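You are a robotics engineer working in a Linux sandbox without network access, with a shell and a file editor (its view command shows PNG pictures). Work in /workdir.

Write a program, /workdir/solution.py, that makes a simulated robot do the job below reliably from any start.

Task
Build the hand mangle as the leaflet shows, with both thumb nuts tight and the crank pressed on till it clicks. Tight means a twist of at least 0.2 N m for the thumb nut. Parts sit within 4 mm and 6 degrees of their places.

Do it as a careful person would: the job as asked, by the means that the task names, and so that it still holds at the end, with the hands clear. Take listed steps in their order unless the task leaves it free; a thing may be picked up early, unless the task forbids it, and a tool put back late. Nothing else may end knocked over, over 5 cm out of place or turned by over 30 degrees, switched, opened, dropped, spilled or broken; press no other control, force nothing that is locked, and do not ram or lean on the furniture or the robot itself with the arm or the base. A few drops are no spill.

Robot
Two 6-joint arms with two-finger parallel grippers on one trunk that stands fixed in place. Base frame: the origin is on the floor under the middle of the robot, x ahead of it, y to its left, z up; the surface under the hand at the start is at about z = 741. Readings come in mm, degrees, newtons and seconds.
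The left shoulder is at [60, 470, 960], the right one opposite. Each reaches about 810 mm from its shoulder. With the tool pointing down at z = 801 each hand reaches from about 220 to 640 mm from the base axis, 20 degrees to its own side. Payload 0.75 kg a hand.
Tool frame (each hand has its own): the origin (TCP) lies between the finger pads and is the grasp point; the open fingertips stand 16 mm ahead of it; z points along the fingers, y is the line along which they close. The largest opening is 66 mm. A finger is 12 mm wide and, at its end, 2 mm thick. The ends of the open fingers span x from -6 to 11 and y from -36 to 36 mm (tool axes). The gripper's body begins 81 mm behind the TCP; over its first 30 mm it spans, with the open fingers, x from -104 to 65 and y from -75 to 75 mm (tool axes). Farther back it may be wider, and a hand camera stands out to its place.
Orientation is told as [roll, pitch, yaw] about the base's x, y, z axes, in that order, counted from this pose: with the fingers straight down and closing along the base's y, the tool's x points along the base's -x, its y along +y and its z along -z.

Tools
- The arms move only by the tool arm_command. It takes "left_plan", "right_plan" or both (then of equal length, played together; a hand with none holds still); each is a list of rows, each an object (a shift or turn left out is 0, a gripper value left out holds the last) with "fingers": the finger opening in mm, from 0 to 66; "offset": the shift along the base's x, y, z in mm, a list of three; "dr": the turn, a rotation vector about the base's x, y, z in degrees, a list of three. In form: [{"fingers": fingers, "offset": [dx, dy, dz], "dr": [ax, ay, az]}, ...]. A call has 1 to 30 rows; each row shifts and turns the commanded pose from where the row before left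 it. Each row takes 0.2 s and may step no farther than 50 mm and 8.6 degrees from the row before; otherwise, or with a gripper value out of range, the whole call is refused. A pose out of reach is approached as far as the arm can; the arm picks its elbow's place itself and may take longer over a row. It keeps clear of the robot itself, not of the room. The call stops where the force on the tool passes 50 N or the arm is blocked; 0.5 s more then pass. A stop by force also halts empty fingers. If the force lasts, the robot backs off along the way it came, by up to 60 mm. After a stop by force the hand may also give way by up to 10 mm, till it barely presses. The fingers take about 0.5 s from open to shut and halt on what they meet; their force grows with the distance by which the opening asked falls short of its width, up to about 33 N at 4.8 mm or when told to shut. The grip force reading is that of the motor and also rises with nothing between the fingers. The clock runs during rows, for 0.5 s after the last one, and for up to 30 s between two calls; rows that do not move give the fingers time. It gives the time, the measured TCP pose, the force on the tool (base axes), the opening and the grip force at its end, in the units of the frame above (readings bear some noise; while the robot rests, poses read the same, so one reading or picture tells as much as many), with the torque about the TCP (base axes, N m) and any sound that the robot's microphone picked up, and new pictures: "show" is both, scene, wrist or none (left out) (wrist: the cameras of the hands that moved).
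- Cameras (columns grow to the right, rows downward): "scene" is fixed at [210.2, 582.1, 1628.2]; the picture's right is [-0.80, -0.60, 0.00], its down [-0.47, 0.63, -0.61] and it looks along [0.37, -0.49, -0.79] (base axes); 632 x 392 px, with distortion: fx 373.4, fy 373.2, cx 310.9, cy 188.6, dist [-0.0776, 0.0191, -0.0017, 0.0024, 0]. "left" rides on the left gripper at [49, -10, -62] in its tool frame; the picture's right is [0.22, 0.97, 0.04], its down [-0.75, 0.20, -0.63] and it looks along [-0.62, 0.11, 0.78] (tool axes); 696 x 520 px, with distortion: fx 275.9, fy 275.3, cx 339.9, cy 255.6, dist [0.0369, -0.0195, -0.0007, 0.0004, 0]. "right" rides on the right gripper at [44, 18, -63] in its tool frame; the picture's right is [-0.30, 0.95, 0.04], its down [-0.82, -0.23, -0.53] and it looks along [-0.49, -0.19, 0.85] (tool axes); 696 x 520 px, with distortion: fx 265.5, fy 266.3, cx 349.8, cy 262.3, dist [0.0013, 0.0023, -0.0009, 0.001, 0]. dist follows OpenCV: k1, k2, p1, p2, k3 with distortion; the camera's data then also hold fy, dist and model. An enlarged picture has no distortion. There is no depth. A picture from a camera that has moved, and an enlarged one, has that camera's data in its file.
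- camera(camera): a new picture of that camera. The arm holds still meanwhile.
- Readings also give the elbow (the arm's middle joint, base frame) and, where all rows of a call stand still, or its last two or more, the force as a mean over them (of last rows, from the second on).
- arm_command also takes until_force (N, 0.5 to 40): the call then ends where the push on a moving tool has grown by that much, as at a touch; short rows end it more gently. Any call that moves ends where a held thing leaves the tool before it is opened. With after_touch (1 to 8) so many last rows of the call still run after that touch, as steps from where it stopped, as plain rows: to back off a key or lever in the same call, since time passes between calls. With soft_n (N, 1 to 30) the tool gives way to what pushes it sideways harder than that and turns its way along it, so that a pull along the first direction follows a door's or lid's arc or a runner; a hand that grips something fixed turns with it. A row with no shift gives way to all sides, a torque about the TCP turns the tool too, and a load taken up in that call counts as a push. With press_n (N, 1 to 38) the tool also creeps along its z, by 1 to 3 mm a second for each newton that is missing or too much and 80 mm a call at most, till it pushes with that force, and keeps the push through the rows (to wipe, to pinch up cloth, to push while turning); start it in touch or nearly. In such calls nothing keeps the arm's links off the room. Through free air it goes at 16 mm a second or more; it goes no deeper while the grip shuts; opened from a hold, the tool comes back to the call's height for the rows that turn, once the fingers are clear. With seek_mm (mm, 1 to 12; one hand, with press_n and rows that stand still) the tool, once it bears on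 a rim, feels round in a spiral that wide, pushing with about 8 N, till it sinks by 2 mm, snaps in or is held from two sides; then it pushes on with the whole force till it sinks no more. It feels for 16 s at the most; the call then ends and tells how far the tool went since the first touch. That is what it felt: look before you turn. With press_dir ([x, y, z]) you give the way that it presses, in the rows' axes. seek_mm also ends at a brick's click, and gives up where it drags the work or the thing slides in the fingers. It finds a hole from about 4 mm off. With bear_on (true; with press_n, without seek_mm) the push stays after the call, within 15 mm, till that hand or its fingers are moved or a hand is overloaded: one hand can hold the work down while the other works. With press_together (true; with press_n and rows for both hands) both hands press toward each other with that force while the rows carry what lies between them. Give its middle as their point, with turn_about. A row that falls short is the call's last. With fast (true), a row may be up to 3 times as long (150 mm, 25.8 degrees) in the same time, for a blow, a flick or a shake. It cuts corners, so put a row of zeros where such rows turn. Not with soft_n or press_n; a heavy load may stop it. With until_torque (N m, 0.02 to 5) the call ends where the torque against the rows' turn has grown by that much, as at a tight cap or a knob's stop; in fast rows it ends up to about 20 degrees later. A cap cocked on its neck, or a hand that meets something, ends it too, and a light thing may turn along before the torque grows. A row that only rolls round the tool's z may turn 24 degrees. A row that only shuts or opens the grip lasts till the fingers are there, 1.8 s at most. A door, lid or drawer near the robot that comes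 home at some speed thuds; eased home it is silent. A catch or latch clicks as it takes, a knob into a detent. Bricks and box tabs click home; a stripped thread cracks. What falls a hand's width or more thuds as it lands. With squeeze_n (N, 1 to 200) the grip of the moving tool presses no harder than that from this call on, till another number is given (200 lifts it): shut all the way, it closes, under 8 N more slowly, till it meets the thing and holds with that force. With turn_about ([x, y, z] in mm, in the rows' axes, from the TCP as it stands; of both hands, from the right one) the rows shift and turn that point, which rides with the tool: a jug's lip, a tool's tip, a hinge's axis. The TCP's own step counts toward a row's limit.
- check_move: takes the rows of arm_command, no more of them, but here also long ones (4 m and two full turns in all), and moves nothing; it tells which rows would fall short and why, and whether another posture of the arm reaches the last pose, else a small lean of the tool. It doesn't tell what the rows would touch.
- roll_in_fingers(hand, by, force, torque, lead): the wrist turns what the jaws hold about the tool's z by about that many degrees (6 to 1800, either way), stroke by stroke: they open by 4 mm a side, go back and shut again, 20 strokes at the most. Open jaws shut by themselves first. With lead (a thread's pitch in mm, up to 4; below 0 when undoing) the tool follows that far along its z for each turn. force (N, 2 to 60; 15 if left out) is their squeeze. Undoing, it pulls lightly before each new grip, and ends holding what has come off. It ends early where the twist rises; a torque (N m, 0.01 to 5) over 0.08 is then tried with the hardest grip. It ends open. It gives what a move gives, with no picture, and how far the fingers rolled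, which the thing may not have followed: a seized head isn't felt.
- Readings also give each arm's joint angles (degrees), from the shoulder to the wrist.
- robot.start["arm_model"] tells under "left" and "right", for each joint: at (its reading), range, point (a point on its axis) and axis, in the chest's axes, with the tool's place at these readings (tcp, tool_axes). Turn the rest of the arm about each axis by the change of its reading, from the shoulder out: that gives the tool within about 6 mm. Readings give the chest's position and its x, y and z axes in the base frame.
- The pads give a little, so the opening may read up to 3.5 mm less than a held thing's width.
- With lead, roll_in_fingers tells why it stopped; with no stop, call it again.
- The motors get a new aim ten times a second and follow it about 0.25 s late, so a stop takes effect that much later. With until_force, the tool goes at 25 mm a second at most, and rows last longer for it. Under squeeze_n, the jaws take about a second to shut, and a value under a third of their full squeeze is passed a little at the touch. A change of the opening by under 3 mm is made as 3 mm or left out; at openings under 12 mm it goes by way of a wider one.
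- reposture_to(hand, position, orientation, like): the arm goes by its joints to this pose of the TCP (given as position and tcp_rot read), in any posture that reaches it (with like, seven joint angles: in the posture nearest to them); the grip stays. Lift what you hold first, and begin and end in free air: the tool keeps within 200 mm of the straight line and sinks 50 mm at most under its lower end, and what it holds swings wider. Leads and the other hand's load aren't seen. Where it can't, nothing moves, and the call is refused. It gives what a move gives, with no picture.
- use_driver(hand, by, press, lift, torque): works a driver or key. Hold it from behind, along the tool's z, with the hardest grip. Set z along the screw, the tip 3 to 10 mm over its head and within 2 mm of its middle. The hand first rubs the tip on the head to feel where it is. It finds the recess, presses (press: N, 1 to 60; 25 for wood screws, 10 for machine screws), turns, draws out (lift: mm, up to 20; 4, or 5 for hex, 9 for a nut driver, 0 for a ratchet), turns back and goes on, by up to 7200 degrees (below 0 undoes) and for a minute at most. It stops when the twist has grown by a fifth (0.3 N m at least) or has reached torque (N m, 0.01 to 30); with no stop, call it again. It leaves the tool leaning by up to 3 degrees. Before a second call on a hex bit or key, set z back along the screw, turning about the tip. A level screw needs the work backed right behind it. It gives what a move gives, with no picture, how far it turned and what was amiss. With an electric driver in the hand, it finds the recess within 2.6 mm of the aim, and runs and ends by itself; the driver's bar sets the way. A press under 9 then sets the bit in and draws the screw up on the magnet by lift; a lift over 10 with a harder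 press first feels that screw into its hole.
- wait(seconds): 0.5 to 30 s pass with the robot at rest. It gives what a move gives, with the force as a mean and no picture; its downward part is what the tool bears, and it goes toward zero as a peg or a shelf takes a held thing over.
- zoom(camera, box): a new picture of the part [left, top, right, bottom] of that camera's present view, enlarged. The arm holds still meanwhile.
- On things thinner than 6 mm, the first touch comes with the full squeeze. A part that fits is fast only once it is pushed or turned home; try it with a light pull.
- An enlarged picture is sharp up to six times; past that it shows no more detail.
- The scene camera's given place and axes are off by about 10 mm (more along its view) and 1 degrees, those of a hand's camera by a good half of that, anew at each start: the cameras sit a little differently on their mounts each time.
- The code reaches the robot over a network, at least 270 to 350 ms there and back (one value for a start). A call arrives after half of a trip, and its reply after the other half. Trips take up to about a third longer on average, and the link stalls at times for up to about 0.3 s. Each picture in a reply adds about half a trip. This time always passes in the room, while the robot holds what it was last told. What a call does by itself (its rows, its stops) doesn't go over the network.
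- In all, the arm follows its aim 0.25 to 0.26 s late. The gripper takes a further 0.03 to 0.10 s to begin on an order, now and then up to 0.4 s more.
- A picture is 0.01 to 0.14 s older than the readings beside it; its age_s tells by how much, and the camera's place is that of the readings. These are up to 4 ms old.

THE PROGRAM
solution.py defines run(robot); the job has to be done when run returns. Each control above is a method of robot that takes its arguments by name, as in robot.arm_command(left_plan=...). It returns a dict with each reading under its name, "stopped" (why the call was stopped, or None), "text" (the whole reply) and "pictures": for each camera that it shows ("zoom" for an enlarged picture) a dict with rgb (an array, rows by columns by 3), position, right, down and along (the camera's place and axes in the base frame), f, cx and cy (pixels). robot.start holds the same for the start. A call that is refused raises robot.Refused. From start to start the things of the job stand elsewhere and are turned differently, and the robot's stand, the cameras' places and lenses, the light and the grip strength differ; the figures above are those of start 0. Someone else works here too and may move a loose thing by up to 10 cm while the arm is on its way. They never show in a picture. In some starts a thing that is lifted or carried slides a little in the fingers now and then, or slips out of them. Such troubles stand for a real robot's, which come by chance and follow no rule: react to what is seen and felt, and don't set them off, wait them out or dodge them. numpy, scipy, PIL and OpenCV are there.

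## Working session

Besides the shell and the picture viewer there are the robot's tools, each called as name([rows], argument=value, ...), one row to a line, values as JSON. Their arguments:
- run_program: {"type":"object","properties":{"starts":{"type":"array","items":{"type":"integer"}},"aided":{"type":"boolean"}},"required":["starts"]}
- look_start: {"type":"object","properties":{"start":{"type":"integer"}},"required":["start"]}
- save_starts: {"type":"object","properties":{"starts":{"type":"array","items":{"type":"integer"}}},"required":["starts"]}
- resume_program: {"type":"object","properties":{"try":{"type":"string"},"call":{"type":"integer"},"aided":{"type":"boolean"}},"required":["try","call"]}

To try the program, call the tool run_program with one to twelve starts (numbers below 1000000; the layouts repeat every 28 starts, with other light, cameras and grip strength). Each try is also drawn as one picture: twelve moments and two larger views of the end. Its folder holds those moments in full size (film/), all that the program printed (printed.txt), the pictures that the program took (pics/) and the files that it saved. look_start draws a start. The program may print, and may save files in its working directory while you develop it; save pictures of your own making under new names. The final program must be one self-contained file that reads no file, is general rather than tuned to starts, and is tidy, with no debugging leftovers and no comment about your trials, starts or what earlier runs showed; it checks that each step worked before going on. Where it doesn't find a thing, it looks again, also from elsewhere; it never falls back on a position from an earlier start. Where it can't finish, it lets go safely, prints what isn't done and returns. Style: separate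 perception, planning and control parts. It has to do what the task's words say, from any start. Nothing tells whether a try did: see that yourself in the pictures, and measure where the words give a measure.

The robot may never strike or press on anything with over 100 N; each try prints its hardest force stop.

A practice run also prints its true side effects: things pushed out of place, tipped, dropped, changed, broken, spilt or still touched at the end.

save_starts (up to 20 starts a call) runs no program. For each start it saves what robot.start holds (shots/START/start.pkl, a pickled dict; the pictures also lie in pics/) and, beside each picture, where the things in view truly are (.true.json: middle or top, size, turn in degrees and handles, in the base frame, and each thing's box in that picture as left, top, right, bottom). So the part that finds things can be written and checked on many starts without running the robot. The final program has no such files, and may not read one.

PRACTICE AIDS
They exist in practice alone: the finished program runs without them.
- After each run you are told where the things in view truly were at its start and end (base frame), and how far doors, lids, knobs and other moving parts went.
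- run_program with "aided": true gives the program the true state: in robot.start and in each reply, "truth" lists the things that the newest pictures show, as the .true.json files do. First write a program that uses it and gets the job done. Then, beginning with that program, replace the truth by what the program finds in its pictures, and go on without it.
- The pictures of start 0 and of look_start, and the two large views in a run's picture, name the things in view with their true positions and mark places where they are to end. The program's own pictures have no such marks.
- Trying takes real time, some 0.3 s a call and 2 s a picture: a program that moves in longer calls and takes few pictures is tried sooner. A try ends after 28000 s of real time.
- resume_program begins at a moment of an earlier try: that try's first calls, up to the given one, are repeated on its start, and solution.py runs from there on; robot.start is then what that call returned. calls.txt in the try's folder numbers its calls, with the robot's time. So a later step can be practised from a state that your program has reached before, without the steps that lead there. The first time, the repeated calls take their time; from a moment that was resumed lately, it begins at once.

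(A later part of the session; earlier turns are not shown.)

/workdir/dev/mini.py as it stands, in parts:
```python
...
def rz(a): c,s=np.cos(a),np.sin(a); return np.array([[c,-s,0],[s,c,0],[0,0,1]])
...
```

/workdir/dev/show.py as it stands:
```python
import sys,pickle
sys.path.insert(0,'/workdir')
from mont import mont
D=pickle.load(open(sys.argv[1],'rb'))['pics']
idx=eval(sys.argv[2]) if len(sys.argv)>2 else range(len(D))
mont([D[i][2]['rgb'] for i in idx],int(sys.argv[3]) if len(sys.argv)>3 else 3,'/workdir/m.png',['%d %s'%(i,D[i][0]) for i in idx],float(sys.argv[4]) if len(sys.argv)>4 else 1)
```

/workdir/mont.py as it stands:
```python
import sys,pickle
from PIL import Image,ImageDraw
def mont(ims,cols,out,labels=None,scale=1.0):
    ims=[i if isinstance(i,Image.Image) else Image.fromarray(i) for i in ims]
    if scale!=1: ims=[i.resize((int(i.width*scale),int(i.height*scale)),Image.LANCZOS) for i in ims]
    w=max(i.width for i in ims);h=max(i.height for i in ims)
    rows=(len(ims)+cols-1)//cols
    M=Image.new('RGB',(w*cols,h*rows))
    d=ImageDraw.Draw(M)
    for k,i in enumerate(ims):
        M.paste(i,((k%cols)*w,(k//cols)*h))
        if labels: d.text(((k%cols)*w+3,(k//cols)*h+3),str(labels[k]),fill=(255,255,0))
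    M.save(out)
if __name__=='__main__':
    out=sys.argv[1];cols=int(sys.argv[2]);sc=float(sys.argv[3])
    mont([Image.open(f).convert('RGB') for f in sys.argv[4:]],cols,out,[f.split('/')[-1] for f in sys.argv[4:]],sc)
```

run_program(starts=[0], aided=true)

```text
start 0: the program ran to its end; ended at 124 s after 106 calls; force stops 0; side effects: none; picture: runs/007_start0/film.png
truly, at the start (base frame, mm): mangle base middle [527.0, -15.0, 790.0], turned -92.0 degrees; drip pan middle [584.0, 199.0, 757.0], turned 171.0 degrees; feed shelf middle [369.0, 180.0, 754.0], turned -90.0 degrees; top bar middle [519.0, 277.0, 754.0], turned 171.0 degrees; long axle roller middle [535.0, 425.0, 769.0], turned 81.0 degrees; short axle roller middle [521.0, 352.0, 769.0], turned 81.0 degrees; square post middle [570.0, -244.0, 845.0], turned -164.0 degrees; beech bearing middle [633.0, -38.0, 758.0], turned -167.0 degrees; red bearing middle [515.0, -298.0, 770.0], turned -92.0 degrees; black bearing middle [499.0, -362.0, 759.0], turned -118.0 degrees; pressure spring middle [474.0, -404.0, 761.0], turned 17.0 degrees; thick washer middle [379.0, -339.0, 757.0], turned 88.0 degrees; square post middle [589.0, -294.0, 845.0], turned 2.0 degrees; beech bearing middle [580.0, -515.0, 758.0], turned -135.0 degrees; red bearing middle [408.0, -46.0, 764.0], turned 11.0 degrees; black bearing middle [323.0, -13.0, 753.0], turned -53.0 degrees
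truly, at the end (base frame, mm): mangle base middle [527.0, -15.0, 790.0], turned -92.0 degrees; drip pan middle [584.0, 199.0, 757.0], turned 171.0 degrees; feed shelf middle [369.0, 180.0, 754.0], turned -90.0 degrees; top bar middle [519.0, 277.0, 754.0], turned 171.0 degrees; long axle roller middle [535.0, 425.0, 769.0], turned 81.0 degrees; short axle roller middle [521.0, 352.0, 769.0], turned 81.0 degrees; square post middle [570.0, -244.0, 845.0], turned -164.0 degrees; beech bearing middle [633.0, -38.0, 758.0], turned -167.0 degrees; red bearing middle [515.0, -298.0, 770.0], turned -92.0 degrees; thick washer middle [379.0, -339.0, 757.0], turned 88.0 degrees; square post middle [589.0, -294.0, 845.0], turned 2.0 degrees; beech bearing middle [580.0, -515.0, 758.0], turned -135.0 degrees; red bearing middle [408.0, -46.0, 764.0], turned 11.0 degrees; black bearing middle [323.0, -13.0, 753.0], turned -53.0 degrees; pressure spring middle [699.0, -367.0, 755.0], turned 78.0 degrees; thick washer middle [372.0, -403.0, 757.0], turned -85.0 degrees
5  0.44 -0.69] [-7.8, -8.3, -2.7]
right 3 [-1.3  0.9 -2.2] [-0.01  0.94 -1.52  0.61  1.36 -1.02] [-6.5, -12.1, -3.7]
right 4 [-1.  -0.9 -4.1] [ 0.1   0.79 -1.08 -0.31  1.59  0.04] [2.4, 3.0, 1.8]
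right 5 [  0.9   0.4 -15.1] [-0.15  1.85 -0.47  0.29  0.11 -0.92] [5.7, 10.6, -1.2]
right 6 [ 0.8 -3.2 -3.8] [-0.19  0.96 -1.4  -0.1   1.63 -0.59] [-8.9, -11.1, -4.0]
right 7 [ -0.5   2.4 -10.3] [ 0.26  2.12 -1.72 -0.09  1.68  0.32] [9.3, 9.3, 0.5]
right 8 [-0.5 -1.1 -1.3] [-0.03  0.76 -1.18 -0.02  1.49 -0.  ] [-8.2, -8.7, -3.3]
right 9 [  1.5   0.6 -12.5] [-0.26  2.02 -1.44  1.    1.64 -1.46] [6.6, 7.5, -2.2]
right 10 [-4.6 -0.5 -4.2] [ 0.19 -0.12  0.76  0.34  0.3  -0.12] [-6.6, -7.8, -3.2]
right 11 [-5.3  1.5 -1.7] [ 0.55  0.33 -0.37 -0.06  0.86 -0.63] [-7.3, -11.7, -1.6]
right 12 [ -1.5  -1.  -15.4] [-0.04  1.98 -1.04  0.14  1.75 -0.34] [8.5, 8.3, -0.1]
right 13 [-0.5 -3.2 -3.2] [-0.26  0.14  0.2   0.31  0.58 -0.57] [-6.4, -8.2, -1.6]
right 14 [-2.3 -0.8 -3.8] [ 0.05  0.35 -0.11  0.25  0.76 -0.51] [-9.1, -9.8, -3.2]
right 15 [ 1.7  0.  -9.6] [-0.26  1.64 -1.1   0.8   1.23 -0.76] [5.1, 7.4, 0.7]
right 16 [ 3.5 -0.9 -0.8] [-0.36  0.42 -0.83  1.67  0.41 -1.69] [0.6, 0.6, 3.0]
left 1 [-9.9  5.7 -0.1] [ 0.28 -1.32  1.99  0.47  0.71 -0.69] [-6.6, 6.6, -0.4]
left 2 [-2.6  1.2 -5.1] [ 0.08  0.78 -0.69  0.14  1.91 -0.48] [7.0, -6.8, 0.3]
left 3 [-1.2  1.2  0.1] [-0.14  1.53 -3.05  0.5   2.63 -1.13] [-7.5, 11.9, -3.4]
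left 4 [ -1.1   2.4 -11. ] [-0.05  1.59 -0.97 -0.01  1.65 -0.92] [8.1, -10.0, -0.2]
left 5 [-4.   5.7 -0.2] [-0.14 -0.42  0.35  0.89  1.65 -0.74] [-4.9, 7.9, 0.2]
left 6 [-1.9  3.8  1.1] [-0.09 -0.53  0.64  0.1   0.52 -1.11] [-7.1, 10.3, -1.4]
left 7 [ -2.9   5.3 -19.9] [-0.11  1.41  0.25  0.39  1.81 -0.81] [1.7, -2.1, -3.4]
left 8 [-2.5  4.4  2.4] [-0.07 -1.05  1.51 -0.18  0.16 -0.75] [-10.6, 11.5, -2.2]
left 9 [ -0.2   1.5 -11.2] [-0.13  1.74 -1.27  0.12  1.72 -0.45] [9.0, -11.4, 1.0]
left 10 [ -1.5   0.7 -11. ] [ 0.02  1.9  -1.69  0.09  2.44 -0.33] [7.5, -10.4, 0.1]
left 11 [-2.6  2.6 -6.9] [-0.08  0.58 -0.47 -0.63  1.96  0.07] [6.0, -4.8, -0.7]
left 12 [-2.9  1.9  1. ] [-0.1  -0.06 -0.1   0.41  1.08 -0.65] [-12.1, 8.4, -2.6]
left 13 [ -2.4  -0.2 -11.1] [-0.09  1.71 -1.33  1.09  1.93 -1.52] [7.7, -10.3, 1.3]
left 14 [-4.4  3.4  0.1] [ 0.18 -1.03  1.6   0.53 -0.03 -1.15] [-3.0, 11.6, -0.6]
left 15 [  0.3   2.9 -15.7] [-0.2   1.45  0.21 -0.01  0.62 -0.39] [0.6, -1.7, -3.6]
left 16 [ -3.5   0.7 -15.6] [ 0.08  1.55 -0.32  0.68  1.05 -0.77] [8.1, -12.9, 1.8]
```

```bash
cd /workdir; python3 dev/show.py runs/007_start0/data.pkl "[1,9,21,33,47,61,65,67,66]" 3 0.9
```

```text
(no output)
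```

View /workdir/m.png

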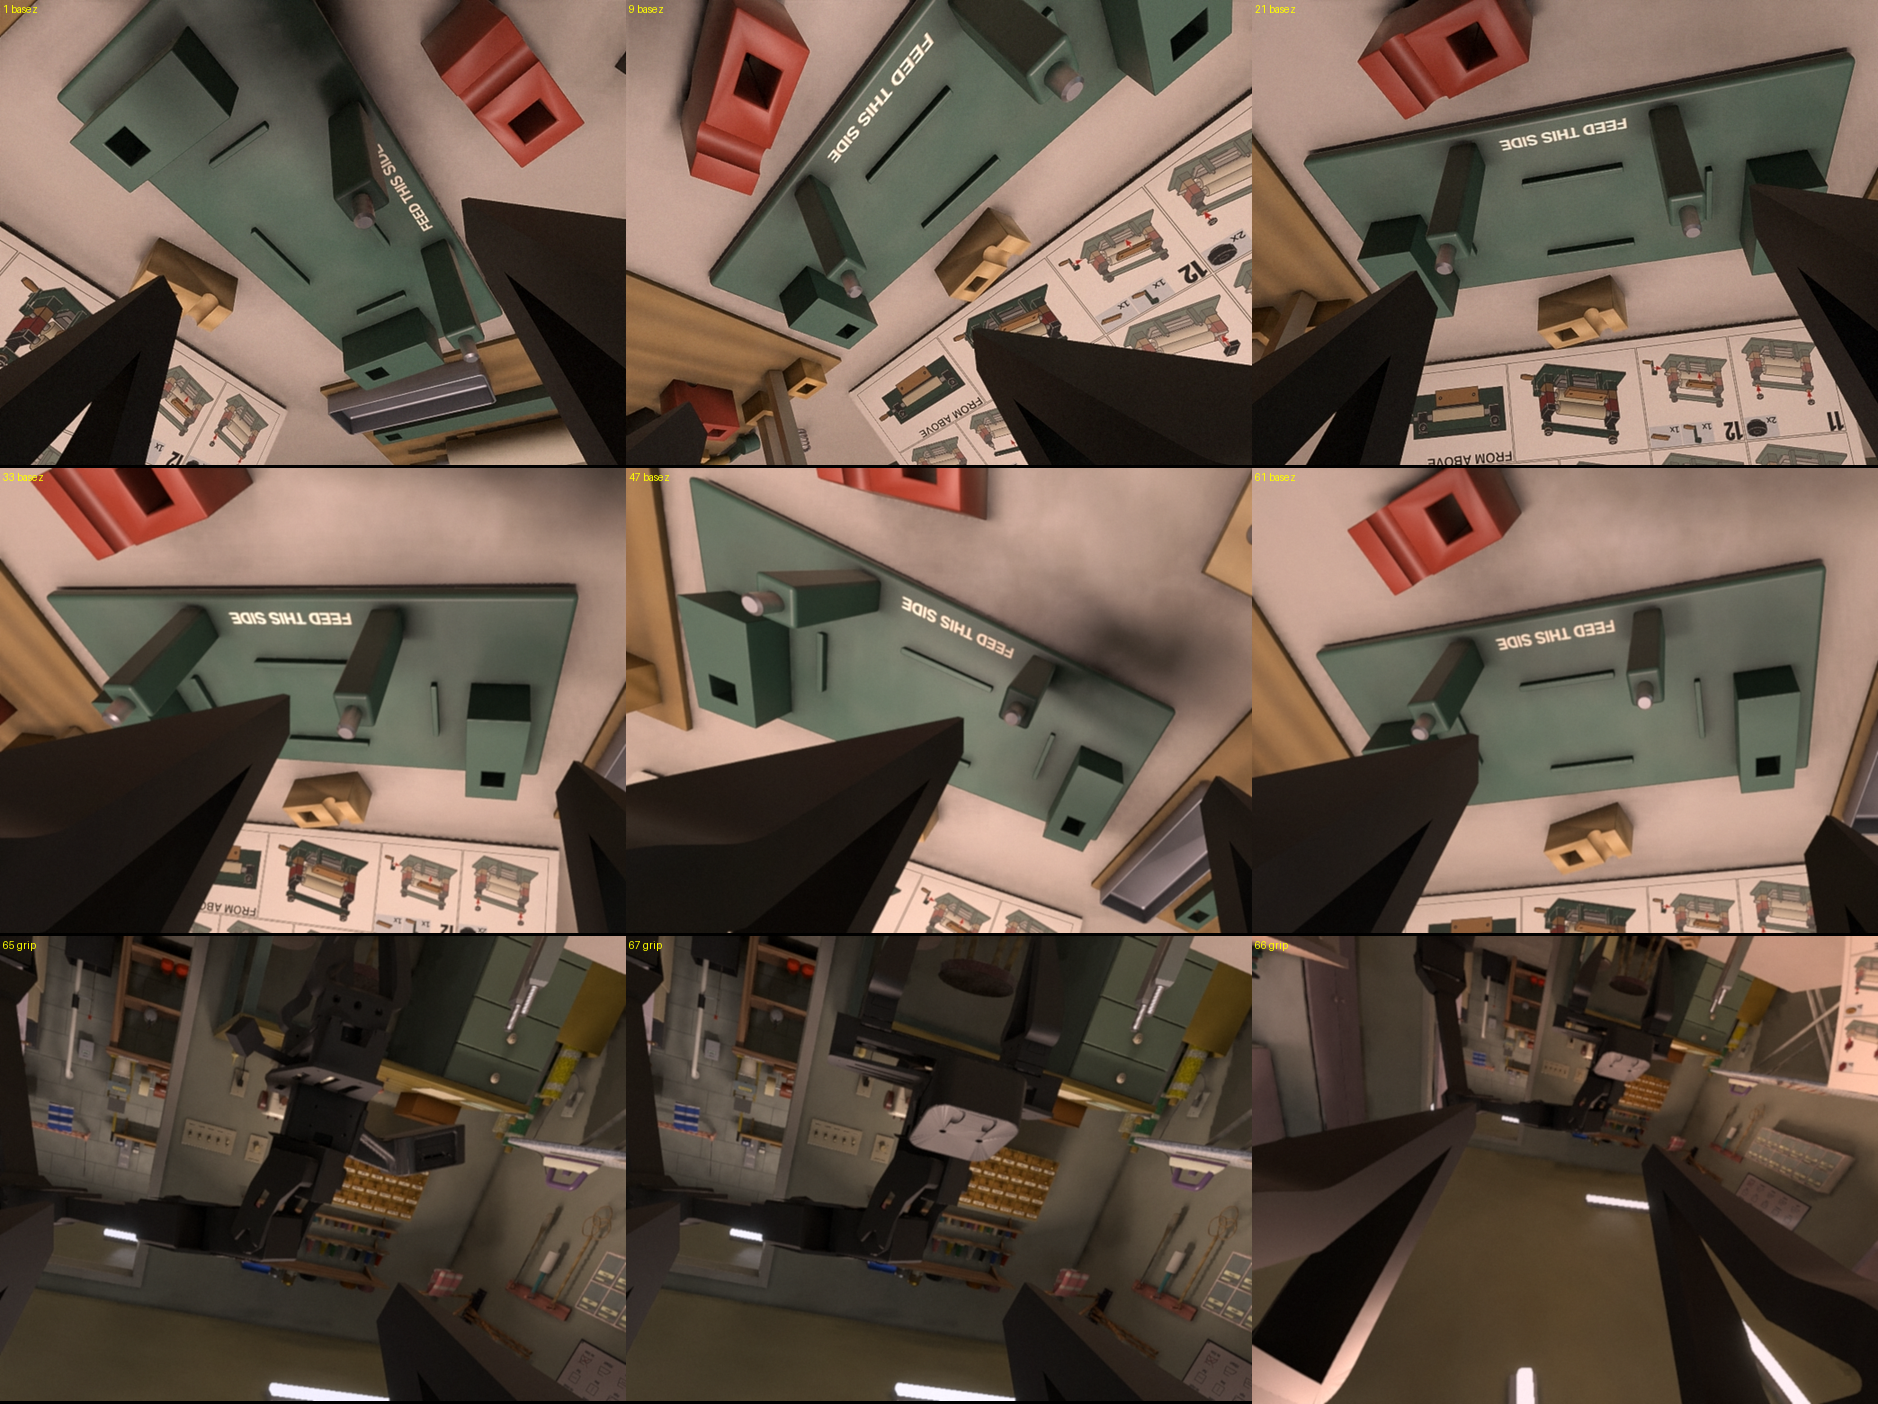

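```bash
cd /workdir/dev; cat > ba0.py <<'EOF'
from mini import *
from scipy.optimize import least_squares
D=pickle.load(open('../runs/007_start0/data.pkl','rb'))['pics']
names=dict(zp=10,xi=105,xo=135,yf=-15,yb=55,zt=44,hx=120,hy=35,hw=8,px=55,py=-50,ry0=-22,ry1=42,rx=80,rl=30,rs0=-10,rs1=30)
def pts(g):
    P={}
    for s,n in((1,'R'),(-1,'L')):
        P['pf'+n]=(150*s,-65,g['zp']-1);P['pb'+n]=(150*s,65,g['zp']-1)
        P['tfi'+n]=(g['xi']*s,g['yf'],g['zt']);P['tfo'+n]=(g['xo']*s,g['yf'],g['zt']);P['tbi'+n]=(g['xi']*s,g['yb'],g['zt']);P['tbo'+n]=(g['xo']*s,g['yb'],g['zt'])
        P['bfi'+n]=(g['xi']*s,g['yf'],g['zp']);P['bfo'+n]=(g['xo']*s,g['yf'],g['zp'])
        for a,sa in(('i',-1),('o',1)):
            for c,sc in(('f',-1),('b',1)): P['h'+c+a+n]=((g['hx']+sa*g['hw'])*s,g['hy']+sc*g['hw'],g['zt'])
        P['pin'+n]=(g['px']*s,g['py'],97)
        P['rf'+n]=(g['rl']*s,g['ry0'],g['zp']+3);P['rb'+n]=(g['rl']*s,g['ry1'],g['zp']+3)
        P['sf'+n]=(g['rx']*s,g['rs0'],g['zp']+3);P['sb'+n]=(g['rx']*s,g['rs1'],g['zp']+3)
    return P
obs={33:((0,468),dict(pfR=(50,595),pfL=(577,594),pbL=(537,773),tfiL=(466,711),tfoL=(532,713),tboL=(518,800),tbiL=(466,797),hfiL=(482,772),hfoL=(505,772),hboL=(503,787),hbiL=(481,786),bfiL=(470,683),bfoL=(530,684),pinL=(349,729),pinR=(110,718),rfR=(256,660),sfL=(434,684),sbL=(436,735))),
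61:((1252,468),dict(pfR=(1319,654),pfL=(1825,568),pbL=(1808,765),tfiL=(1738,702),tfoL=(1802,697),tboL=(1793,791),tbiL=(1741,793),hfiL=(1756,756),hfoL=(1781,755),hboL=(1780,775),hbiL=(1756,776),bfiL=(1733,672),bfoL=(1793,666),pinL=(1645,702),pinR=(1420,735),rfR=(1521,687),rfL=(1613,674),rbR=(1551,768),rbL=(1633,760),sfL=(1698,680),sbL=(1702,737))),
47:((626,468),dict(pfR=(694,479),pfL=(1173,712),tfoR=(678,597),tfiR=(752,620),tbiR=(755,727),tboR=(688,700),hfoR=(708,672),hfiR=(735,684),hbiR=(737,705),hboR=(711,696),pinR=(752,603),pinL=(1014,717),tfiL=(1071,766),tfoL=(1122,787),tboL=(1084,851),tbiL=(1044,833),rfR=(903,651),rfL=(992,688)))}
K=list(names)
def res(x):
    g=dict(zip(K,x));P=pts(g);r=[]
    for j,(i,(off,o)) in enumerate(obs.items()):
        c=D[i][2];d=x[len(K)+6*j:][:6];A=Rot.from_rotvec(d[:3]).as_matrix()@np.array([c['right'],c['down'],c['along']])
        for k,u in o.items():
            v=A@(rz(np.radians(-92))@P[k]+[527,-15,741]-c['position']-d[3:])
            r+=list(v[:2]/v[2]*c['f']+[c['cx'],c['cy']]-(np.array(u)-off)/.9)
    return np.array(r+[(g['zp']-10)*.05])
s=least_squares(res,np.r_[list(names.values()),np.zeros(18)],loss='soft_l1',f_scale=2)
print(dict(zip(K,np.round(s.x,1).tolist())),np.std(s.fun));print(np.round(s.x[len(K):].reshape(3,6)*[57.3,57.3,57.3,1,1,1],1))
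EOF
python3 ba0.py
```

```text
{'zp': 10.6, 'xi': 100.6, 'xo': 135.6, 'yf': -14.0, 'yb': 51.4, 'zt': 43.8, 'hx': 118.0, 'hy': 33.1, 'hw': 7.3, 'px': 56.2, 'py': -49.4, 'ry0': -27.2, 'ry1': 36.2, 'rx': 78.9, 'rl': 30.0, 'rs0': -14.7, 'rs1': 25.6} 2.0657446250012375
[[-5.1  0.1  3.3  4.8 11.5 11.3]
 [-4.7  2.9  2.3  2.8 14.6 10.4]
 [-6.5  0.3  0.1  6.3  9.7 17.2]]
```

```bash
mkdir -p /workdir/src; cd /workdir/src; cat > a_geom.py <<'EOF'
import itertools
from dataclasses import dataclass, field
from functools import cached_property

import cv2
import numpy as np
from scipy.spatial import ConvexHull
from scipy.spatial.transform import Rotation

# =============================================================================
# Geometry (mm and radians; a pose is a 4 x 4 matrix)
# =============================================================================

DEG = np.pi / 180
X, Y, Z = np.eye(3)
norm = np.linalg.norm


def unit(v):
    v = np.asarray(v, float)
    return v / np.maximum(norm(v, axis=-1, keepdims=True), 1e-12)


def wrap(angle, period=2 * np.pi):
    return (angle + period / 2) % period - period / 2


def pose(position=(0, 0, 0), rotation=None):
    T = np.eye(4)
    T[:3, 3] = position
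    if rotation is not None:
        T[:3, :3] = rotation
    return T


def shift(x=0.0, y=0.0, z=0.0):
    return pose((x, y, z))


def rotation_matrix(vector):
    return cv2.Rodrigues(np.asarray(vector, float))[0]


def rotation_vector(matrix):
    return Rotation.from_matrix(matrix[:3, :3]).as_rotvec()


def turn(axis, angle, about=(0, 0, 0)):
    R = rotation_matrix(np.asarray(axis) * angle)
    return pose(about - R @ about, R)


def inverse(T):
    return pose(-T[:3, :3].T @ T[:3, 3], T[:3, :3].T)


def apply(T, points):
    return np.asarray(points, float) @ T[:3, :3].T + T[:3, 3]


def upright(x, y, z, yaw=0.0):
    return shift(x, y, z) @ turn(Z, yaw)


def yaw_of(T):
    return np.arctan2(T[1, 0] - T[0, 1], T[0, 0] + T[1, 1])


def angle_between(a, b):
    return np.arccos(np.clip(unit(a) @ unit(b), -1, 1))


def moved(T, twist, pivot):
    """T after a shift twist[:3] and a turn twist[3:] about the pivot."""
    R = rotation_matrix(twist[3:])
    return pose(pivot - R @ pivot + twist[:3], R) @ T


def twist_between(A, B, pivot):
    """The twist about the pivot that moves pose A to pose B."""
    D = B @ inverse(A)
    return np.r_[apply(D, pivot) - pivot, rotation_vector(D)]


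def blend(A, B, share):
    return moved(A, share * twist_between(A, B, A[:3, 3]), A[:3, 3])


def across(axis):
    """Two unit vectors at right angles to the axis and to each other."""
    u = unit(np.cross(axis, X if abs(axis[0]) < 0.7 else Y))
    return u, np.cross(axis, u)


def corners(low, high):
    return np.array(list(itertools.product(*zip(low, high))), float)


class Solid:
    """A convex body, kept as its vertices and its bounding planes."""

    def __init__(self, vertices, planes=None):
        self.vertices = np.asarray(vertices, float)
        if planes is None:
            planes = np.unique(ConvexHull(self.vertices).equations.round(5), axis=0)
        self.planes = planes

    def placed(self, T):
        normals = self.planes[:, :3] @ T[:3, :3].T
        return Solid(apply(T, self.vertices), np.c_[normals, self.planes[:, 3] - normals @ T[:3, 3]])

    def distance(self, points):
        """A lower bound of each point's distance; below zero inside."""
        return (points @ self.planes[:, :3].T + self.planes[:, 3]).max(-1)

    def hides(self, points, eye, margin):
        """Which points lie behind the body, grown by the margin, as seen from the eye."""
        start = points @ self.planes[:, :3].T + self.planes[:, 3] - margin
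        slope = (eye - points) @ self.planes[:, :3].T
        crossing = -start / np.where(np.abs(slope) < 1e-9, 1e-9, slope)
        enter = np.where(slope < 0, crossing, 0).max(1)
        leave = np.where(slope >= 0, crossing, 1).min(1)
        return np.maximum(enter, 0) < np.minimum(leave, 1)


class Shape:
    """A thing's convex bodies, and the edges that a picture of it shows."""

    SPACING = 0.8

    def __init__(self):
        self.solids, self.lines, self.rounds = [], [], []

    def path(self, points, weight=1.0, closed=False):
        points = np.asarray(points, float)
        if closed:
            points = np.r_[points, points[:1]]
        for a, b in zip(points, points[1:]):
            self.lines.append((a, b, weight))
        return self

    def rectangle(self, centre, half_x, half_y, weight=1.0):
        steps = [(-half_x, -half_y, 0), (half_x, -half_y, 0), (half_x, half_y, 0), (-half_x, half_y, 0)]
        return self.path(np.add(centre, steps), weight, closed=True)

    def circle(self, centre, axis, radius, weight=1.0):
        u, v = across(axis)
        angles = np.arange(32)[:, None] * np.pi / 16
        return self.path(centre + radius * (np.cos(angles) * u + np.sin(angles) * v), weight, closed=True)

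    def body(self, vertices):
        self.solids.append(Solid(vertices))
        return self

    def block(self, low, high):
        return self.body(corners(low, high))

    def box(self, low, high, top=1.0, sides=1.0, foot=1.0):
        middle, half = np.add(low, high) / 2, np.subtract(high, low) / 2
        self.rectangle(middle + half * Z, half[0], half[1], top)
        self.rectangle(middle - half * Z, half[0], half[1], foot)
        for x, y in itertools.product(*zip(low[:2], high[:2])):
            self.path([(x, y, low[2]), (x, y, high[2])], sides)
        return self.block(low, high)

    def rod(self, a, b, radius, end_radius=None, sides=1.0, ends=(1.0, 1.0), solid=True):
        a, b = np.asarray(a, float), np.asarray(b, float)
        radii = (radius, radius if end_radius is None else end_radius)
        axis = unit(b - a)
        self.rounds.append((a, b, *radii, sides))
        for centre, r, weight in zip((a, b), radii, ends):
            self.circle(centre, axis, r, weight)
        if solid:
            u, v = across(axis)
            angles = np.arange(12)[:, None] * np.pi / 6
            rim = np.cos(angles) * u + np.sin(angles) * v
            self.body(np.r_[a + radii[0] * rim, b + radii[1] * rim])
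        return self

    @classmethod
    def _sample(cls, lines):
        rows = [np.zeros((0, 7))]
        for a, b, weight in lines:
            if weight > 0:
                n = max(1, round(norm(b - a) / cls.SPACING))
                share = (np.arange(n)[:, None] + 0.5) / n
                rows.append(np.c_[a + share * (b - a), np.tile(np.r_[unit(b - a), weight], (n, 1))])
        return np.concatenate(rows)

    @cached_property
    def _fixed_samples(self):
        return self._sample(self.lines)

    @cached_property
    def vertices(self):
        return np.concatenate([solid.vertices for solid in self.solids])

    @cached_property
    def middle(self):
        return (self.vertices.min(0) + self.vertices.max(0)) / 2

    @cached_property
    def radius(self):
        return norm(self.vertices - self.middle, axis=1).max()

    def edges(self, eye):
        """Rows of point, direction and weight, with the outlines of round bodies as seen from the eye."""
        outlines = []
        for a, b, radius_a, radius_b, weight in self.rounds:
            axis = unit(b - a)
            toward = eye - a - (eye - a) @ axis * axis
            cosine = (radius_a + (radius_b - radius_a) * ((eye - a) @ axis) / norm(b - a)) / max(norm(toward), 1e-6)
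            if abs(cosine) < 0.95:
                for side in (-1, 1):
                    out = cosine * unit(toward) + side * np.sqrt(1 - cosine ** 2) * np.cross(axis, unit(toward))
                    outlines.append((a + radius_a * out, b + radius_b * out, weight))
        return np.r_[self._fixed_samples, self._sample(outlines)]

    def placed(self, T):
        return [solid.placed(T) for solid in self.solids]
EOF
cat > c_vision.py <<'EOF'
# =============================================================================
# Perception: fitting shapes to the edges in pictures
# =============================================================================

class Picture:
    """A picture without distortion, and the pose of the camera that took it."""

    BINS = 8

    def __init__(self, data, camera, screens=()):
        self.focal = np.array([data['f'], data.get('fy', data['f'])], float)
        self.centre = np.array([data['cx'], data['cy']], float)
        self.rgb = np.ascontiguousarray(data['rgb'])
        self.size = np.array(self.rgb.shape[1::-1])
        self.border = 3
        if np.any(data.get('dist', 0)):
            K = np.array([[self.focal[0], 0, self.centre[0]], [0, self.focal[1], self.centre[1]], [0, 0, 1]])
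            maps = cv2.initUndistortRectifyMap(K, np.array(data['dist'], float), None, K, tuple(self.size), cv2.CV_32FC1)
            self.rgb = cv2.remap(self.rgb, *maps, cv2.INTER_CUBIC, borderMode=cv2.BORDER_REPLICATE)
            self.border = 10
        self.camera = camera
        self.screens = list(screens)
        self._responses = {}

    @property
    def eye(self):
        return self.camera[:3, 3]

    def local(self, points):
        return (np.asarray(points, float) - self.eye) @ self.camera[:3, :3]

    def pixels(self, points):
        local = self.local(points)
        return local[..., :2] / np.maximum(local[..., 2:], 1.0) * self.focal + self.centre

    def scale(self, point):
        """Pixels per mm at a point."""
        return self.focal[0] / max(self.local(point)[2], 20.0)

    def rays(self, pixels):
        plane = (np.asarray(pixels, float) - self.centre) / self.focal
        return np.concatenate([plane, np.ones_like(plane[..., :1])], -1) @ self.camera[:3, :3].T

    def on_level(self, pixels, z):
        rays = self.rays(pixels)
        return self.eye + rays * (z - self.eye[2]) / np.minimum(rays[..., 2:], -1e-3)

    def shows(self, points, screens=()):
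        """Which points lie in the picture, behind neither the given solids nor the camera's own hand."""
        points = np.asarray(points, float)
        pixels = self.pixels(points)
        seen = (self.local(points)[:, 2] > 10) & np.all((pixels > self.border) & (pixels < self.size - self.border), 1)
        for solid in screens:
            seen[seen] = ~solid.hides(points[seen], self.eye, -0.25)
        local = self.local(points)
        for solid in self.screens:
            seen[seen] = ~solid.hides(local[seen], np.zeros(3), 0.0)
        return seen

    def sample(self, image, pixels):
        pixels = np.asarray(pixels, np.float32)
        flat = pixels.reshape(-1, 2)
        padded = np.pad(flat, ((0, -len(flat) % 512 or 512), (0, 0))).reshape(-1, 512, 2)
        values = cv2.remap(image, padded, None, cv2.INTER_LINEAR, borderMode=cv2.BORDER_REPLICATE)
        return values.reshape(-1, *image.shape[2:])[:len(flat)].reshape(*pixels.shape[:-1], *image.shape[2:])

    @cached_property
    def tone(self):
        return cv2.GaussianBlur(np.log(self.rgb.astype(np.float32) + 24), (0, 0), 0.7)

    @cached_property
    def _gradient(self):
        smooth = cv2.GaussianBlur(self.tone, (0, 0), 0.7)
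        gx, gy = (cv2.Sobel(smooth, cv2.CV_32F, *order, scale=1 / 8) for order in ((1, 0), (0, 1)))
        xx, xy, yy = (cv2.GaussianBlur((a * b).sum(2), (0, 0), 0.8) for a, b in ((gx, gx), (gx, gy), (gy, gy)))
        return np.sqrt(np.hypot(xx - yy, 2 * xy)), 0.5 * np.arctan2(2 * xy, xx - yy)

    @cached_property
    def faint(self):
        """The gradient at which an edge counts half."""
        return max(0.025, 4.0 * float(np.percentile(self._gradient[0][::3, ::3], 35)))

    def response(self, spread):
        """For each direction of an edge's normal, how strong such an edge is within the spread of each pixel."""
        if spread not in self._responses:
            strength, direction = self._gradient
            around = cv2.GaussianBlur(strength, (0, 0), 4.0)
            strength = strength ** 2 / (strength ** 2 + self.faint ** 2 + (0.8 * around) ** 2)
            disc = cv2.getStructuringElement(cv2.MORPH_ELLIPSE, (spread | 1, spread | 1))
            layers = [strength * np.cos(direction - k * np.pi / self.BINS) ** 8 for k in range(self.BINS)]
            self._responses[spread] = np.stack([cv2.GaussianBlur(cv2.dilate(layer.astype(np.float32), disc), (0, 0), spread / 2)
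                                                for layer in layers])
        return self._responses[spread]


class Outline:
    """The edge points of a placed shape that one picture should show."""

    def __init__(self, picture, shape, T, screens=(), most=500):
        self.picture = picture
        rows = shape.edges(apply(inverse(T), picture.eye))
        points, along = apply(T, rows[:, :3]), rows[:, 3:6] @ T[:3, :3].T
        step = picture.pixels(points + along * shape.SPACING) - picture.pixels(points)
        length = np.minimum(norm(step, axis=1), 8.0) * picture.shows(points)
        pitch = max(2.5, length.sum() / (2 * most))
        keep = np.flatnonzero(np.diff(np.floor(np.cumsum(length) / pitch), prepend=0) > 0)
        keep = keep[picture.shows(points[keep], [*shape.placed(T), *screens])]
        self.pitch = pitch
        self.points, self.weights = points[keep], rows[keep, 6]
        self.tangents = unit(step[keep])
        self.normals = self.tangents[:, ::-1] * (1, -1)
        self.pixels = picture.pixels(self.points)

    def __len__(self):
        return len(self.points)

    def jacobian(self, pivot):
        """How far each edge point moves along its normal, in pixels, for a twist about the pivot."""
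        local = self.picture.local(self.points)
        pull = self.normals * self.picture.focal / local[:, 2:]
        pull = np.c_[pull, -(pull * local[:, :2]).sum(1) / local[:, 2]] @ self.picture.camera[:3, :3].T
        return np.c_[pull, np.cross(self.points - pivot, pull)]

    def match(self, twists, pivot, spread):
        """For each twist, the summed edge strength under the moved outline."""
        picture = self.picture
        turns = Rotation.from_rotvec(twists[:, 3:]).as_matrix().astype(np.float32)
        points = (self.points - pivot).astype(np.float32) @ turns.transpose(0, 2, 1) + (pivot + twists[:, None, :3])
        pixels = np.clip(np.rint(picture.pixels(points)).astype(int), 0, picture.size - 1)
        bins = np.rint(np.arctan2(self.normals[:, 1], self.normals[:, 0]) * picture.BINS / np.pi).astype(int) % picture.BINS
        return picture.response(spread)[bins, pixels[..., 1], pixels[..., 0]] @ self.weights

    def nearby_edges(self, reach):
        """Offsets and strengths of the edges that cross each point's normal within reach pixels."""
        steps = np.arange(-reach - 2, reach + 3)
        lanes = np.linspace(-0.5, 0.5, 3) * min(max(self.pitch, 3.0), 5.0)
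        spots = (self.pixels[:, None, None] + self.normals[:, None, None] * steps[:, None, None]
                 + self.tangents[:, None, None] * lanes[:, None])
        profile = self.picture.sample(self.picture.tone, spots).mean(2)
        slope = norm(profile[:, 2:] - profile[:, :-2], axis=2) / 2
        before, here, after = slope[:, :-2], slope[:, 1:-1], slope[:, 2:]
        peak = (here > before) & (here >= after)
        offsets = steps[2:-2] + np.where(peak, 0.5 * (after - before) / np.maximum(2 * here - before - after, 1e-9), 0)
        return offsets, peak * here ** 2 / (here ** 2 + self.picture.faint ** 2)


@dataclass
class Fit:
    """A pose found in pictures: match is the share of its outline that they bear out."""
    pose: np.ndarray
    match: float
    count: int
    pivot: np.ndarray
    information: np.ndarray
    covariance: np.ndarray

    def doubt(self, point):
        """The standard error of a point's position."""
        lever = np.c_[np.eye(3), np.cross(np.eye(3), point - self.pivot).T]
        return np.sqrt(max(np.linalg.eigvalsh(lever @ self.covariance @ lever.T)[-1], 0.0))


def freedom(pivot, shifts=(0, 0, 0), turns=(0, 0, 0), about=None, axes=None):
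    """Columns of twists about the pivot, each one standard error large; the turns are about another point if given."""
    axes = np.eye(3) if axes is None else axes[:3, :3]
    lever = np.zeros(3) if about is None else pivot - about
    columns = [np.r_[size * axis, 0, 0, 0] for size, axis in zip(np.broadcast_to(shifts, 3), axes.T)]
    columns += [size * DEG * np.r_[np.cross(axis, lever), axis] for size, axis in zip(np.broadcast_to(turns, 3), axes.T)]
    return np.array(columns).T


def search_pose(pictures, shape, T, pivot, basis, screens=(), keep=3):
    """The few best poses within the basis' freedom, by an annealed random search on blurred edges."""
    outlines = [outline for outline in (Outline(p, shape, T, screens, 160) for p in pictures) if len(outline)]
    if not outlines:
        return [T]
    rng = np.random.default_rng(0)
    jacobian = np.concatenate([outline.jacobian(pivot) for outline in outlines]) @ basis
    _, gains, directions = np.linalg.svd(jacobian / np.sqrt(len(jacobian)), full_matrices=False)
    basis = basis @ directions.T
    total = sum(outline.weights.sum() for outline in outlines)
    cloud = rng.normal(size=(2500, len(gains))) * 1.2
    cloud[0] = 0
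    for spread in [s for s in (17, 9, 5) if s < gains[0]] + [3, 3, 1]:
        score = sum(outline.match(cloud @ basis.T, pivot, spread) for outline in outlines) / total
        score -= 0.004 * (cloud ** 2).sum(1)
        order = list(np.argsort(-score)[:600])
        leaders = []
        while order and len(leaders) < 24:
            leaders.append(cloud[order[0]])
            apart = norm((cloud[order] - leaders[-1]) * gains, axis=1) > 0.6 * spread + 1
            order = list(np.array(order)[apart])
        steps = np.minimum(0.35 * (spread + 1) / np.maximum(gains, 1e-6), 0.5)
        cloud = np.repeat(leaders, 50, 0)
        cloud = np.r_[leaders, cloud + rng.normal(size=cloud.shape) * steps * rng.uniform(0.3, 1.2, (len(cloud), 1))]
    return [moved(T, basis @ leader, pivot) for leader in leaders[:keep]]


def refine_pose(pictures, shape, T, expected, pivot, basis, screens=(), reaches=(6, 3)):
    """Robust least squares on the nearest edges, drawn toward the expected pose as the basis allows."""
    state = np.linalg.lstsq(basis, twist_between(expected, T, pivot), rcond=1e-6)[0]
    information, match, count = np.zeros((6, 6)), 0.0, 0
    for reach in reaches:
        T = moved(expected, basis @ state, pivot)
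        outlines = [outline for outline in (Outline(p, shape, T, screens) for p in pictures) if len(outline)]
        if not outlines:
            break
        offsets, strengths = (np.concatenate(part) for part in zip(*(o.nearby_edges(reach) for o in outlines)))
        full = np.concatenate([o.jacobian(pivot) for o in outlines])
        weights = np.concatenate([o.weights for o in outlines])
        noise = np.hypot(0.5, 0.12 * norm(full[:, :3], axis=1))
        worth = np.concatenate([np.full(len(o), min(1.0, o.pitch / 25)) for o in outlines]) / noise ** 2
        jacobian, step, count = full @ basis, np.zeros(len(state)), len(full)
        for width in np.geomspace(reach / 2, reach / 4, 7):
            error = offsets - (jacobian @ step)[:, None]
            likely = strengths * np.exp(-0.5 * (error / np.hypot(width, noise)[:, None]) ** 2)
            best = (np.arange(count), likely.argmax(1))
            trust = likely[best] * weights * worth
            system = jacobian.T @ (jacobian * trust[:, None]) + np.eye(len(state))
            step = np.linalg.solve(system, jacobian.T @ (trust * offsets[best]) - state)
        state = state + step
        information = full.T @ (full * trust[:, None])
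        match = likely[best] @ weights / weights.sum()
    covariance = basis @ np.linalg.inv(basis.T @ information @ basis + np.eye(len(state))) @ basis.T
    return Fit(moved(expected, basis @ state, pivot), match, count, pivot, information, covariance)


def fit_pose(pictures, shape, expected, pivot, basis, screens=()):
    """The best fit of a shape near its expected pose."""
    starts = search_pose(pictures, shape, expected, pivot, basis, screens)
    fits = [refine_pose(pictures, shape, T, expected, pivot, basis, screens) for T in starts]
    return max(fits, key=lambda fit: fit.match)
EOF
cd ../dev; cat > lib.py <<'EOF'
import glob,pickle,sys,os,time
sys.path.insert(0,'/workdir')
def _load():
    for f in sorted(glob.glob('/workdir/src/*.py')):
        exec(compile(open(f).read(),f,'exec'),globals())
_load()
from mont import mont
np.set_printoptions(precision=2,suppress=True,linewidth=170)
def campose(c):
    A=np.array([c['right'],c['down'],c['along']],float).T
    u,_,v=np.linalg.svd(A)
    return pose(c['position'],u@v)
def draw(pic,items,scale=1,screens=()):
    im=pic.rgb.copy()
    if scale!=1: im=cv2.resize(im,None,fx=scale,fy=scale,interpolation=cv2.INTER_CUBIC)
    for it in items:
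        sh,T=it[:2];col=it[2] if len(it)>2 else (0,255,255)
        o=Outline(pic,sh,T,screens,900)
        for u in (o.pixels+.5)*scale-.5:
            x,y=int(round(u[0])),int(round(u[1]))
            if 0<=y<im.shape[0] and 0<=x<im.shape[1]: im[y,x]=col
    return im
def fit_params(make,g,obs,free,iters=4,reach=5,verbose=True):
    """obs: list of [pictures, T, screens]; joint pose+parameter fit. make(g)->Shape"""
    for it in range(iters):
        sh=make(g);H=np.eye(len(free))*0.3;b=np.zeros(len(free))
        alt=[]
        for k in free:
            g2=dict(g);g2[k]+=0.01;alt.append(make(g2))
        for o in obs:
            pics,T,scr=o;pv=apply(T,sh.middle)
            f=refine_pose(pics,sh,T,T,pv,freedom(pv,3,2),scr,reaches=(reach,));T=o[1]=f.pose
            Js=[];rs=[];ws=[]
            for p in pics:
                ol=Outline(p,sh,T,scr,900)
                if len(ol)==0: continue
                eye=apply(inverse(T),p.eye);E=sh.edges(eye)
                from scipy.spatial import cKDTree
                idx=cKDTree(E[:,:3]).query(apply(inverse(T),ol.points))[1]
                J=ol.jacobian(pv);cols=[]
                for a in alt:
                    E2=a.edges(eye)
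                    d=(E2[idx,:3]-E[idx,:3]) if len(E2)==len(E) else E2[cKDTree(E2[:,:3]).query(E[idx,:3])[1],:3]-E[idx,:3]
                    cols.append((J[:,:3]*(d@T[:3,:3].T)).sum(1)/0.01)
                off,st=ol.nearby_edges(reach);L=st*np.exp(-.5*(off/(reach/2.5))**2);k=(np.arange(len(ol)),L.argmax(1))
                Js.append(np.c_[J,np.array(cols).T]);rs.append(off[k]);ws.append(L[k]*ol.weights/np.hypot(.5,.12*norm(J[:,:3],axis=1))**2*.2)
            if not Js: continue
            J=np.concatenate(Js);r=np.concatenate(rs);w=np.concatenate(ws)
            A=J.T@(J*w[:,None]);v=J.T@(w*r);A[:6,:6]+=np.diag([.01]*3+[100]*3)
            Ai=np.linalg.inv(A[:6,:6]);H+=A[6:,6:]-A[6:,:6]@Ai@A[:6,6:];b+=v[6:]-A[6:,:6]@Ai@v[:6]
        d=np.linalg.solve(H,b)
        for k,x in zip(free,d): g[k]+=1.3*x
    if verbose: print({k:(round(float(g[k]),2),round(float(s),2)) for k,s in zip(free,np.sqrt(np.diag(np.linalg.inv(H))))})
    return g
EOF
cat > fitbase.py <<'EOF'
from lib import *
D=pickle.load(open('../runs/007_start0/data.pkl','rb'))['pics'][:64]
g=dict(zp=10,xi=100,xo=135.6,yf=-14,yb=51.4,zt=44,hx=118,hy=33,hw=7.5,px=56,py=-49.5,ry0=-27,ry1=36,rx=79,rl=30,rs0=-14.7,rs1=25.6,rw=1.5,rh=4,pw=7,pd=10,pz=85,pr=4,pt=3,er=2.5,L=150,W=65,top=97)
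def make(g):
    s=Shape();e=g['er'];L,W,zp=g['L'],g['W'],g['zp']
    s.block((-L+1,-W+1,1),(L-1,W-1,zp))
    for k in(-1,1):
        s.rod((-L+4,k*(W-e),zp-e),(L-4,k*(W-e),zp-e),e,ends=(0,0),solid=False,sides=.6)
        s.rod((k*(L-e),-W+4,zp-e),(k*(L-e),W-4,zp-e),e,ends=(0,0),solid=False,sides=.6)
        a,b=sorted((k*g['xi'],k*g['xo']))
        s.box((a,g['yf'],zp),(b,g['yb'],g['zt']))
        s.rectangle((k*g['hx'],g['hy'],g['zt']),g['hw'],g['hw'],2)
        s.block((k*g['px']-g['pw']+.5,g['py']-g['pd']+.5,zp),(k*g['px']+g['pw']-.5,g['py']+g['pd']-.5,g['pz']))
        for i in(-1,1):
            for j in(-1,1):
                x,y=k*g['px']+i*(g['pw']-2),g['py']+j*(g['pd']-2)
                s.rod((x,y,zp+2),(x,y,g['pz']-2),2,ends=(0,0),solid=False,sides=.5)
        s.rod((k*g['px'],g['py'],g['pz']),(k*g['px'],g['py'],95),g['pr'],ends=(.5,0))
        s.circle(np.array((k*g['px'],g['py'],g['top'])),Z,g['pt'],2)
        s.box((k*g['rx']-g['rw'],g['rs0'],zp),(k*g['rx']+g['rw'],g['rs1'],zp+g['rh']),.4,0,.4)
        y=g['ry0'] if k<0 else g['ry1']
        s.box((-g['rl'],y-g['rw'],zp),(g['rl'],y+g['rw'],zp+g['rh']),.4,0,.4)
    return s
if __name__=='__main__':
  sh=make(g);T0=upright(527,-15,741,-92*DEG);obs=[]
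  for i in range(0,64,2):
    cam=campose(D[i][2]);P=[Picture(D[i+k][2],cam) for k in (0,1)]
    pv=apply(T0,sh.middle);T=turn(cam[:3,0],4*DEG,cam[:3,3])@T0
    B=np.c_[freedom(pv,8,1),freedom(pv,0,3,cam[:3,3])]
    t=time.time();f=fit_pose(P[:1],sh,T,pv,B);f=fit_pose(P[1:],sh,f.pose,pv,freedom(pv,3,1.5))
    print(i,round(f.match,2),f.count,twist_between(T0,f.pose,cam[:3,3])*[1,1,1,57,57,57],round(time.time()-t,2))
    obs.append([P[1:],f.pose,[]])
  free=[k for k in g if k not in('L','W','top')]
  fit_params(make,g,obs,free,5,5)
  fit_params(make,g,obs,free,3,3)
  pickle.dump((g,[o[1] for o in obs]),open('base.pkl','wb'))
  sh=make(g);mont([draw(obs[k][0][0],[(sh,obs[k][1])],1.4) for k in (0,10,16,23)],2,'../m.png')
EOF
time python3 fitbase.py
```

```text
0 0.54 546 [-2.29  6.73  1.99  1.64 -0.08 -0.18] 1.27
2 0.46 571 [-1.11 -0.3   8.74  2.6   1.32  0.63] 1.28
4 0.55 583 [ 0.84 -4.76  3.83  2.2   1.18  1.13] 1.2
6 0.54 560 [ 2.2  -0.68  4.23  2.04  0.49  0.56] 1.61
8 0.48 460 [ 1.84 -2.83  0.45  1.6   1.36  0.29] 1.33
10 0.53 594 [ 1.61 -1.24  3.61  1.83  0.72  1.15] 1.34
12 0.5 585 [-0.07  4.34  4.18  1.79  0.87  0.12] 1.28
14 0.56 588 [-1.91  4.84 -0.48  1.99  0.51  0.5 ] 1.22
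16 0.51 519 [-1.92  4.   -1.23  1.48 -0.6  -0.27] 1.46
18 0.54 582 [0.2  3.45 3.91 1.36 0.79 0.34] 1.64
20 0.44 495 [ 0.65 -0.28  1.8   2.3   0.62  0.38] 1.13
22 0.57 528 [-1.5   6.17  3.06  1.37  0.03 -0.42] 1.39
24 0.5 540 [ 0.69  3.69  3.23  1.67  0.35 -0.16] 1.21
26 0.61 600 [2.71 3.62 5.34 1.04 1.07 0.21] 1.4
28 0.55 538 [-3.56  1.63  4.74  1.48  0.82  0.05] 1.63
30 0.46 496 [-2.27 -1.58 -0.02  1.15 -0.13  0.01] 1.59
32 0.42 476 [ -0.17 -12.71  -6.95   2.25  -3.96  -1.12] 1.2
34 0.51 543 [ -3.17 -14.77  -7.11   2.75  -4.43  -1.03] 1.24
36 0.51 583 [ -8.39 -16.67  -8.66   2.52  -5.33   1.92] 1.48
38 0.42 509 [ 12.59 -13.06   7.59   2.82  -0.03  -0.69] 1.24
40 0.45 512 [ -4.24 -14.63  -7.48   1.51  -5.39  -0.71] 1.56
42 0.39 505 [  0.8  -10.84 -14.38   1.55  -5.07  -0.67] 1.25
44 0.5 532 [-3.79 -9.53 -7.24  1.11 -4.58 -0.46] 1.49
46 0.5 580 [ -2.6   -7.05 -13.36   2.41  -4.71   0.56] 1.42
48 0.5 576 [ -5.96 -12.44  -8.42   2.8   -4.61   0.24] 1.22
50 0.5 571 [ -6.64 -12.26  -9.47   2.64  -4.79  -0.51] 1.21
52 0.55 484 [ -8.38 -14.91  -0.9    3.14  -3.71  -1.42] 1.52
54 0.48 556 [ -3.82 -12.26 -10.16   3.33  -4.4    0.82] 1.33
56 0.53 566 [ -5.93 -12.54  -5.73   2.17  -4.99  -0.34] 1.14
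58 0.56 458 [ -3.02 -10.46   0.22  -0.87  -5.24  -2.13] 1.47
60 0.48 581 [ -3.09 -14.69  -9.5    2.76  -5.28   0.87] 1.12
62 0.47 558 [ -2.64 -12.86  -8.06   1.64  -4.97  -0.47] 1.13
{'zp': (12.02, 0.08), 'xi': (100.02, 0.03), 'xo': (133.54, 0.04), 'yf': (-14.74, 0.05), 'yb': (52.55, 0.06), 'zt': (44.05, 0.07), 'hx': (116.92, 0.04), 'hy': (33.0, 0.06), 'hw': (7.11, 0.02), 'px': (54.88, 0.03), 'py': (-49.91, 0.05), 'ry0': (-26.72, 0.05), 'ry1': (36.33, 0.06), 'rx': (78.62, 0.03), 'rl': (29.92, 0.07), 'rs0': (-14.63, 0.11), 'rs1': (25.97, 0.16), 'rw': (1.56, 0.01), 'rh': (0.11, 0.04), 'pw': (7.86, 0.02), 'pd': (8.8, 0.02), 'pz': (84.01, 0.08), 'pr': (3.98, 0.02), 'pt': (2.82, 0.01), 'er': (5.61, 0.09)}
{'zp': (12.11, 0.08), 'xi': (99.91, 0.04), 'xo': (133.37, 0.05), 'yf': (-15.07, 0.05), 'yb': (52.07, 0.07), 'zt': (44.19, 0.07), 'hx': (116.76, 0.05), 'hy': (32.58, 0.06), 'hw': (7.1, 0.02), 'px': (54.83, 0.03), 'py': (-50.15, 0.06), 'ry0': (-26.85, 0.05), 'ry1': (35.95, 0.07), 'rx': (78.44, 0.04), 'rl': (29.9, 0.07), 'rs0': (-14.89, 0.12), 'rs1': (25.44, 0.16), 'rw': (1.65, 0.01), 'rh': (0.05, 0.05), 'pw': (7.86, 0.02), 'pd': (8.77, 0.03), 'pz': (84.05, 0.08), 'pr': (3.99, 0.02), 'pt': (2.8, 0.01), 'er': (7.11, 0.09)}
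real	1m3.061s
user	1m4.960s
sys	0m1.033s
```

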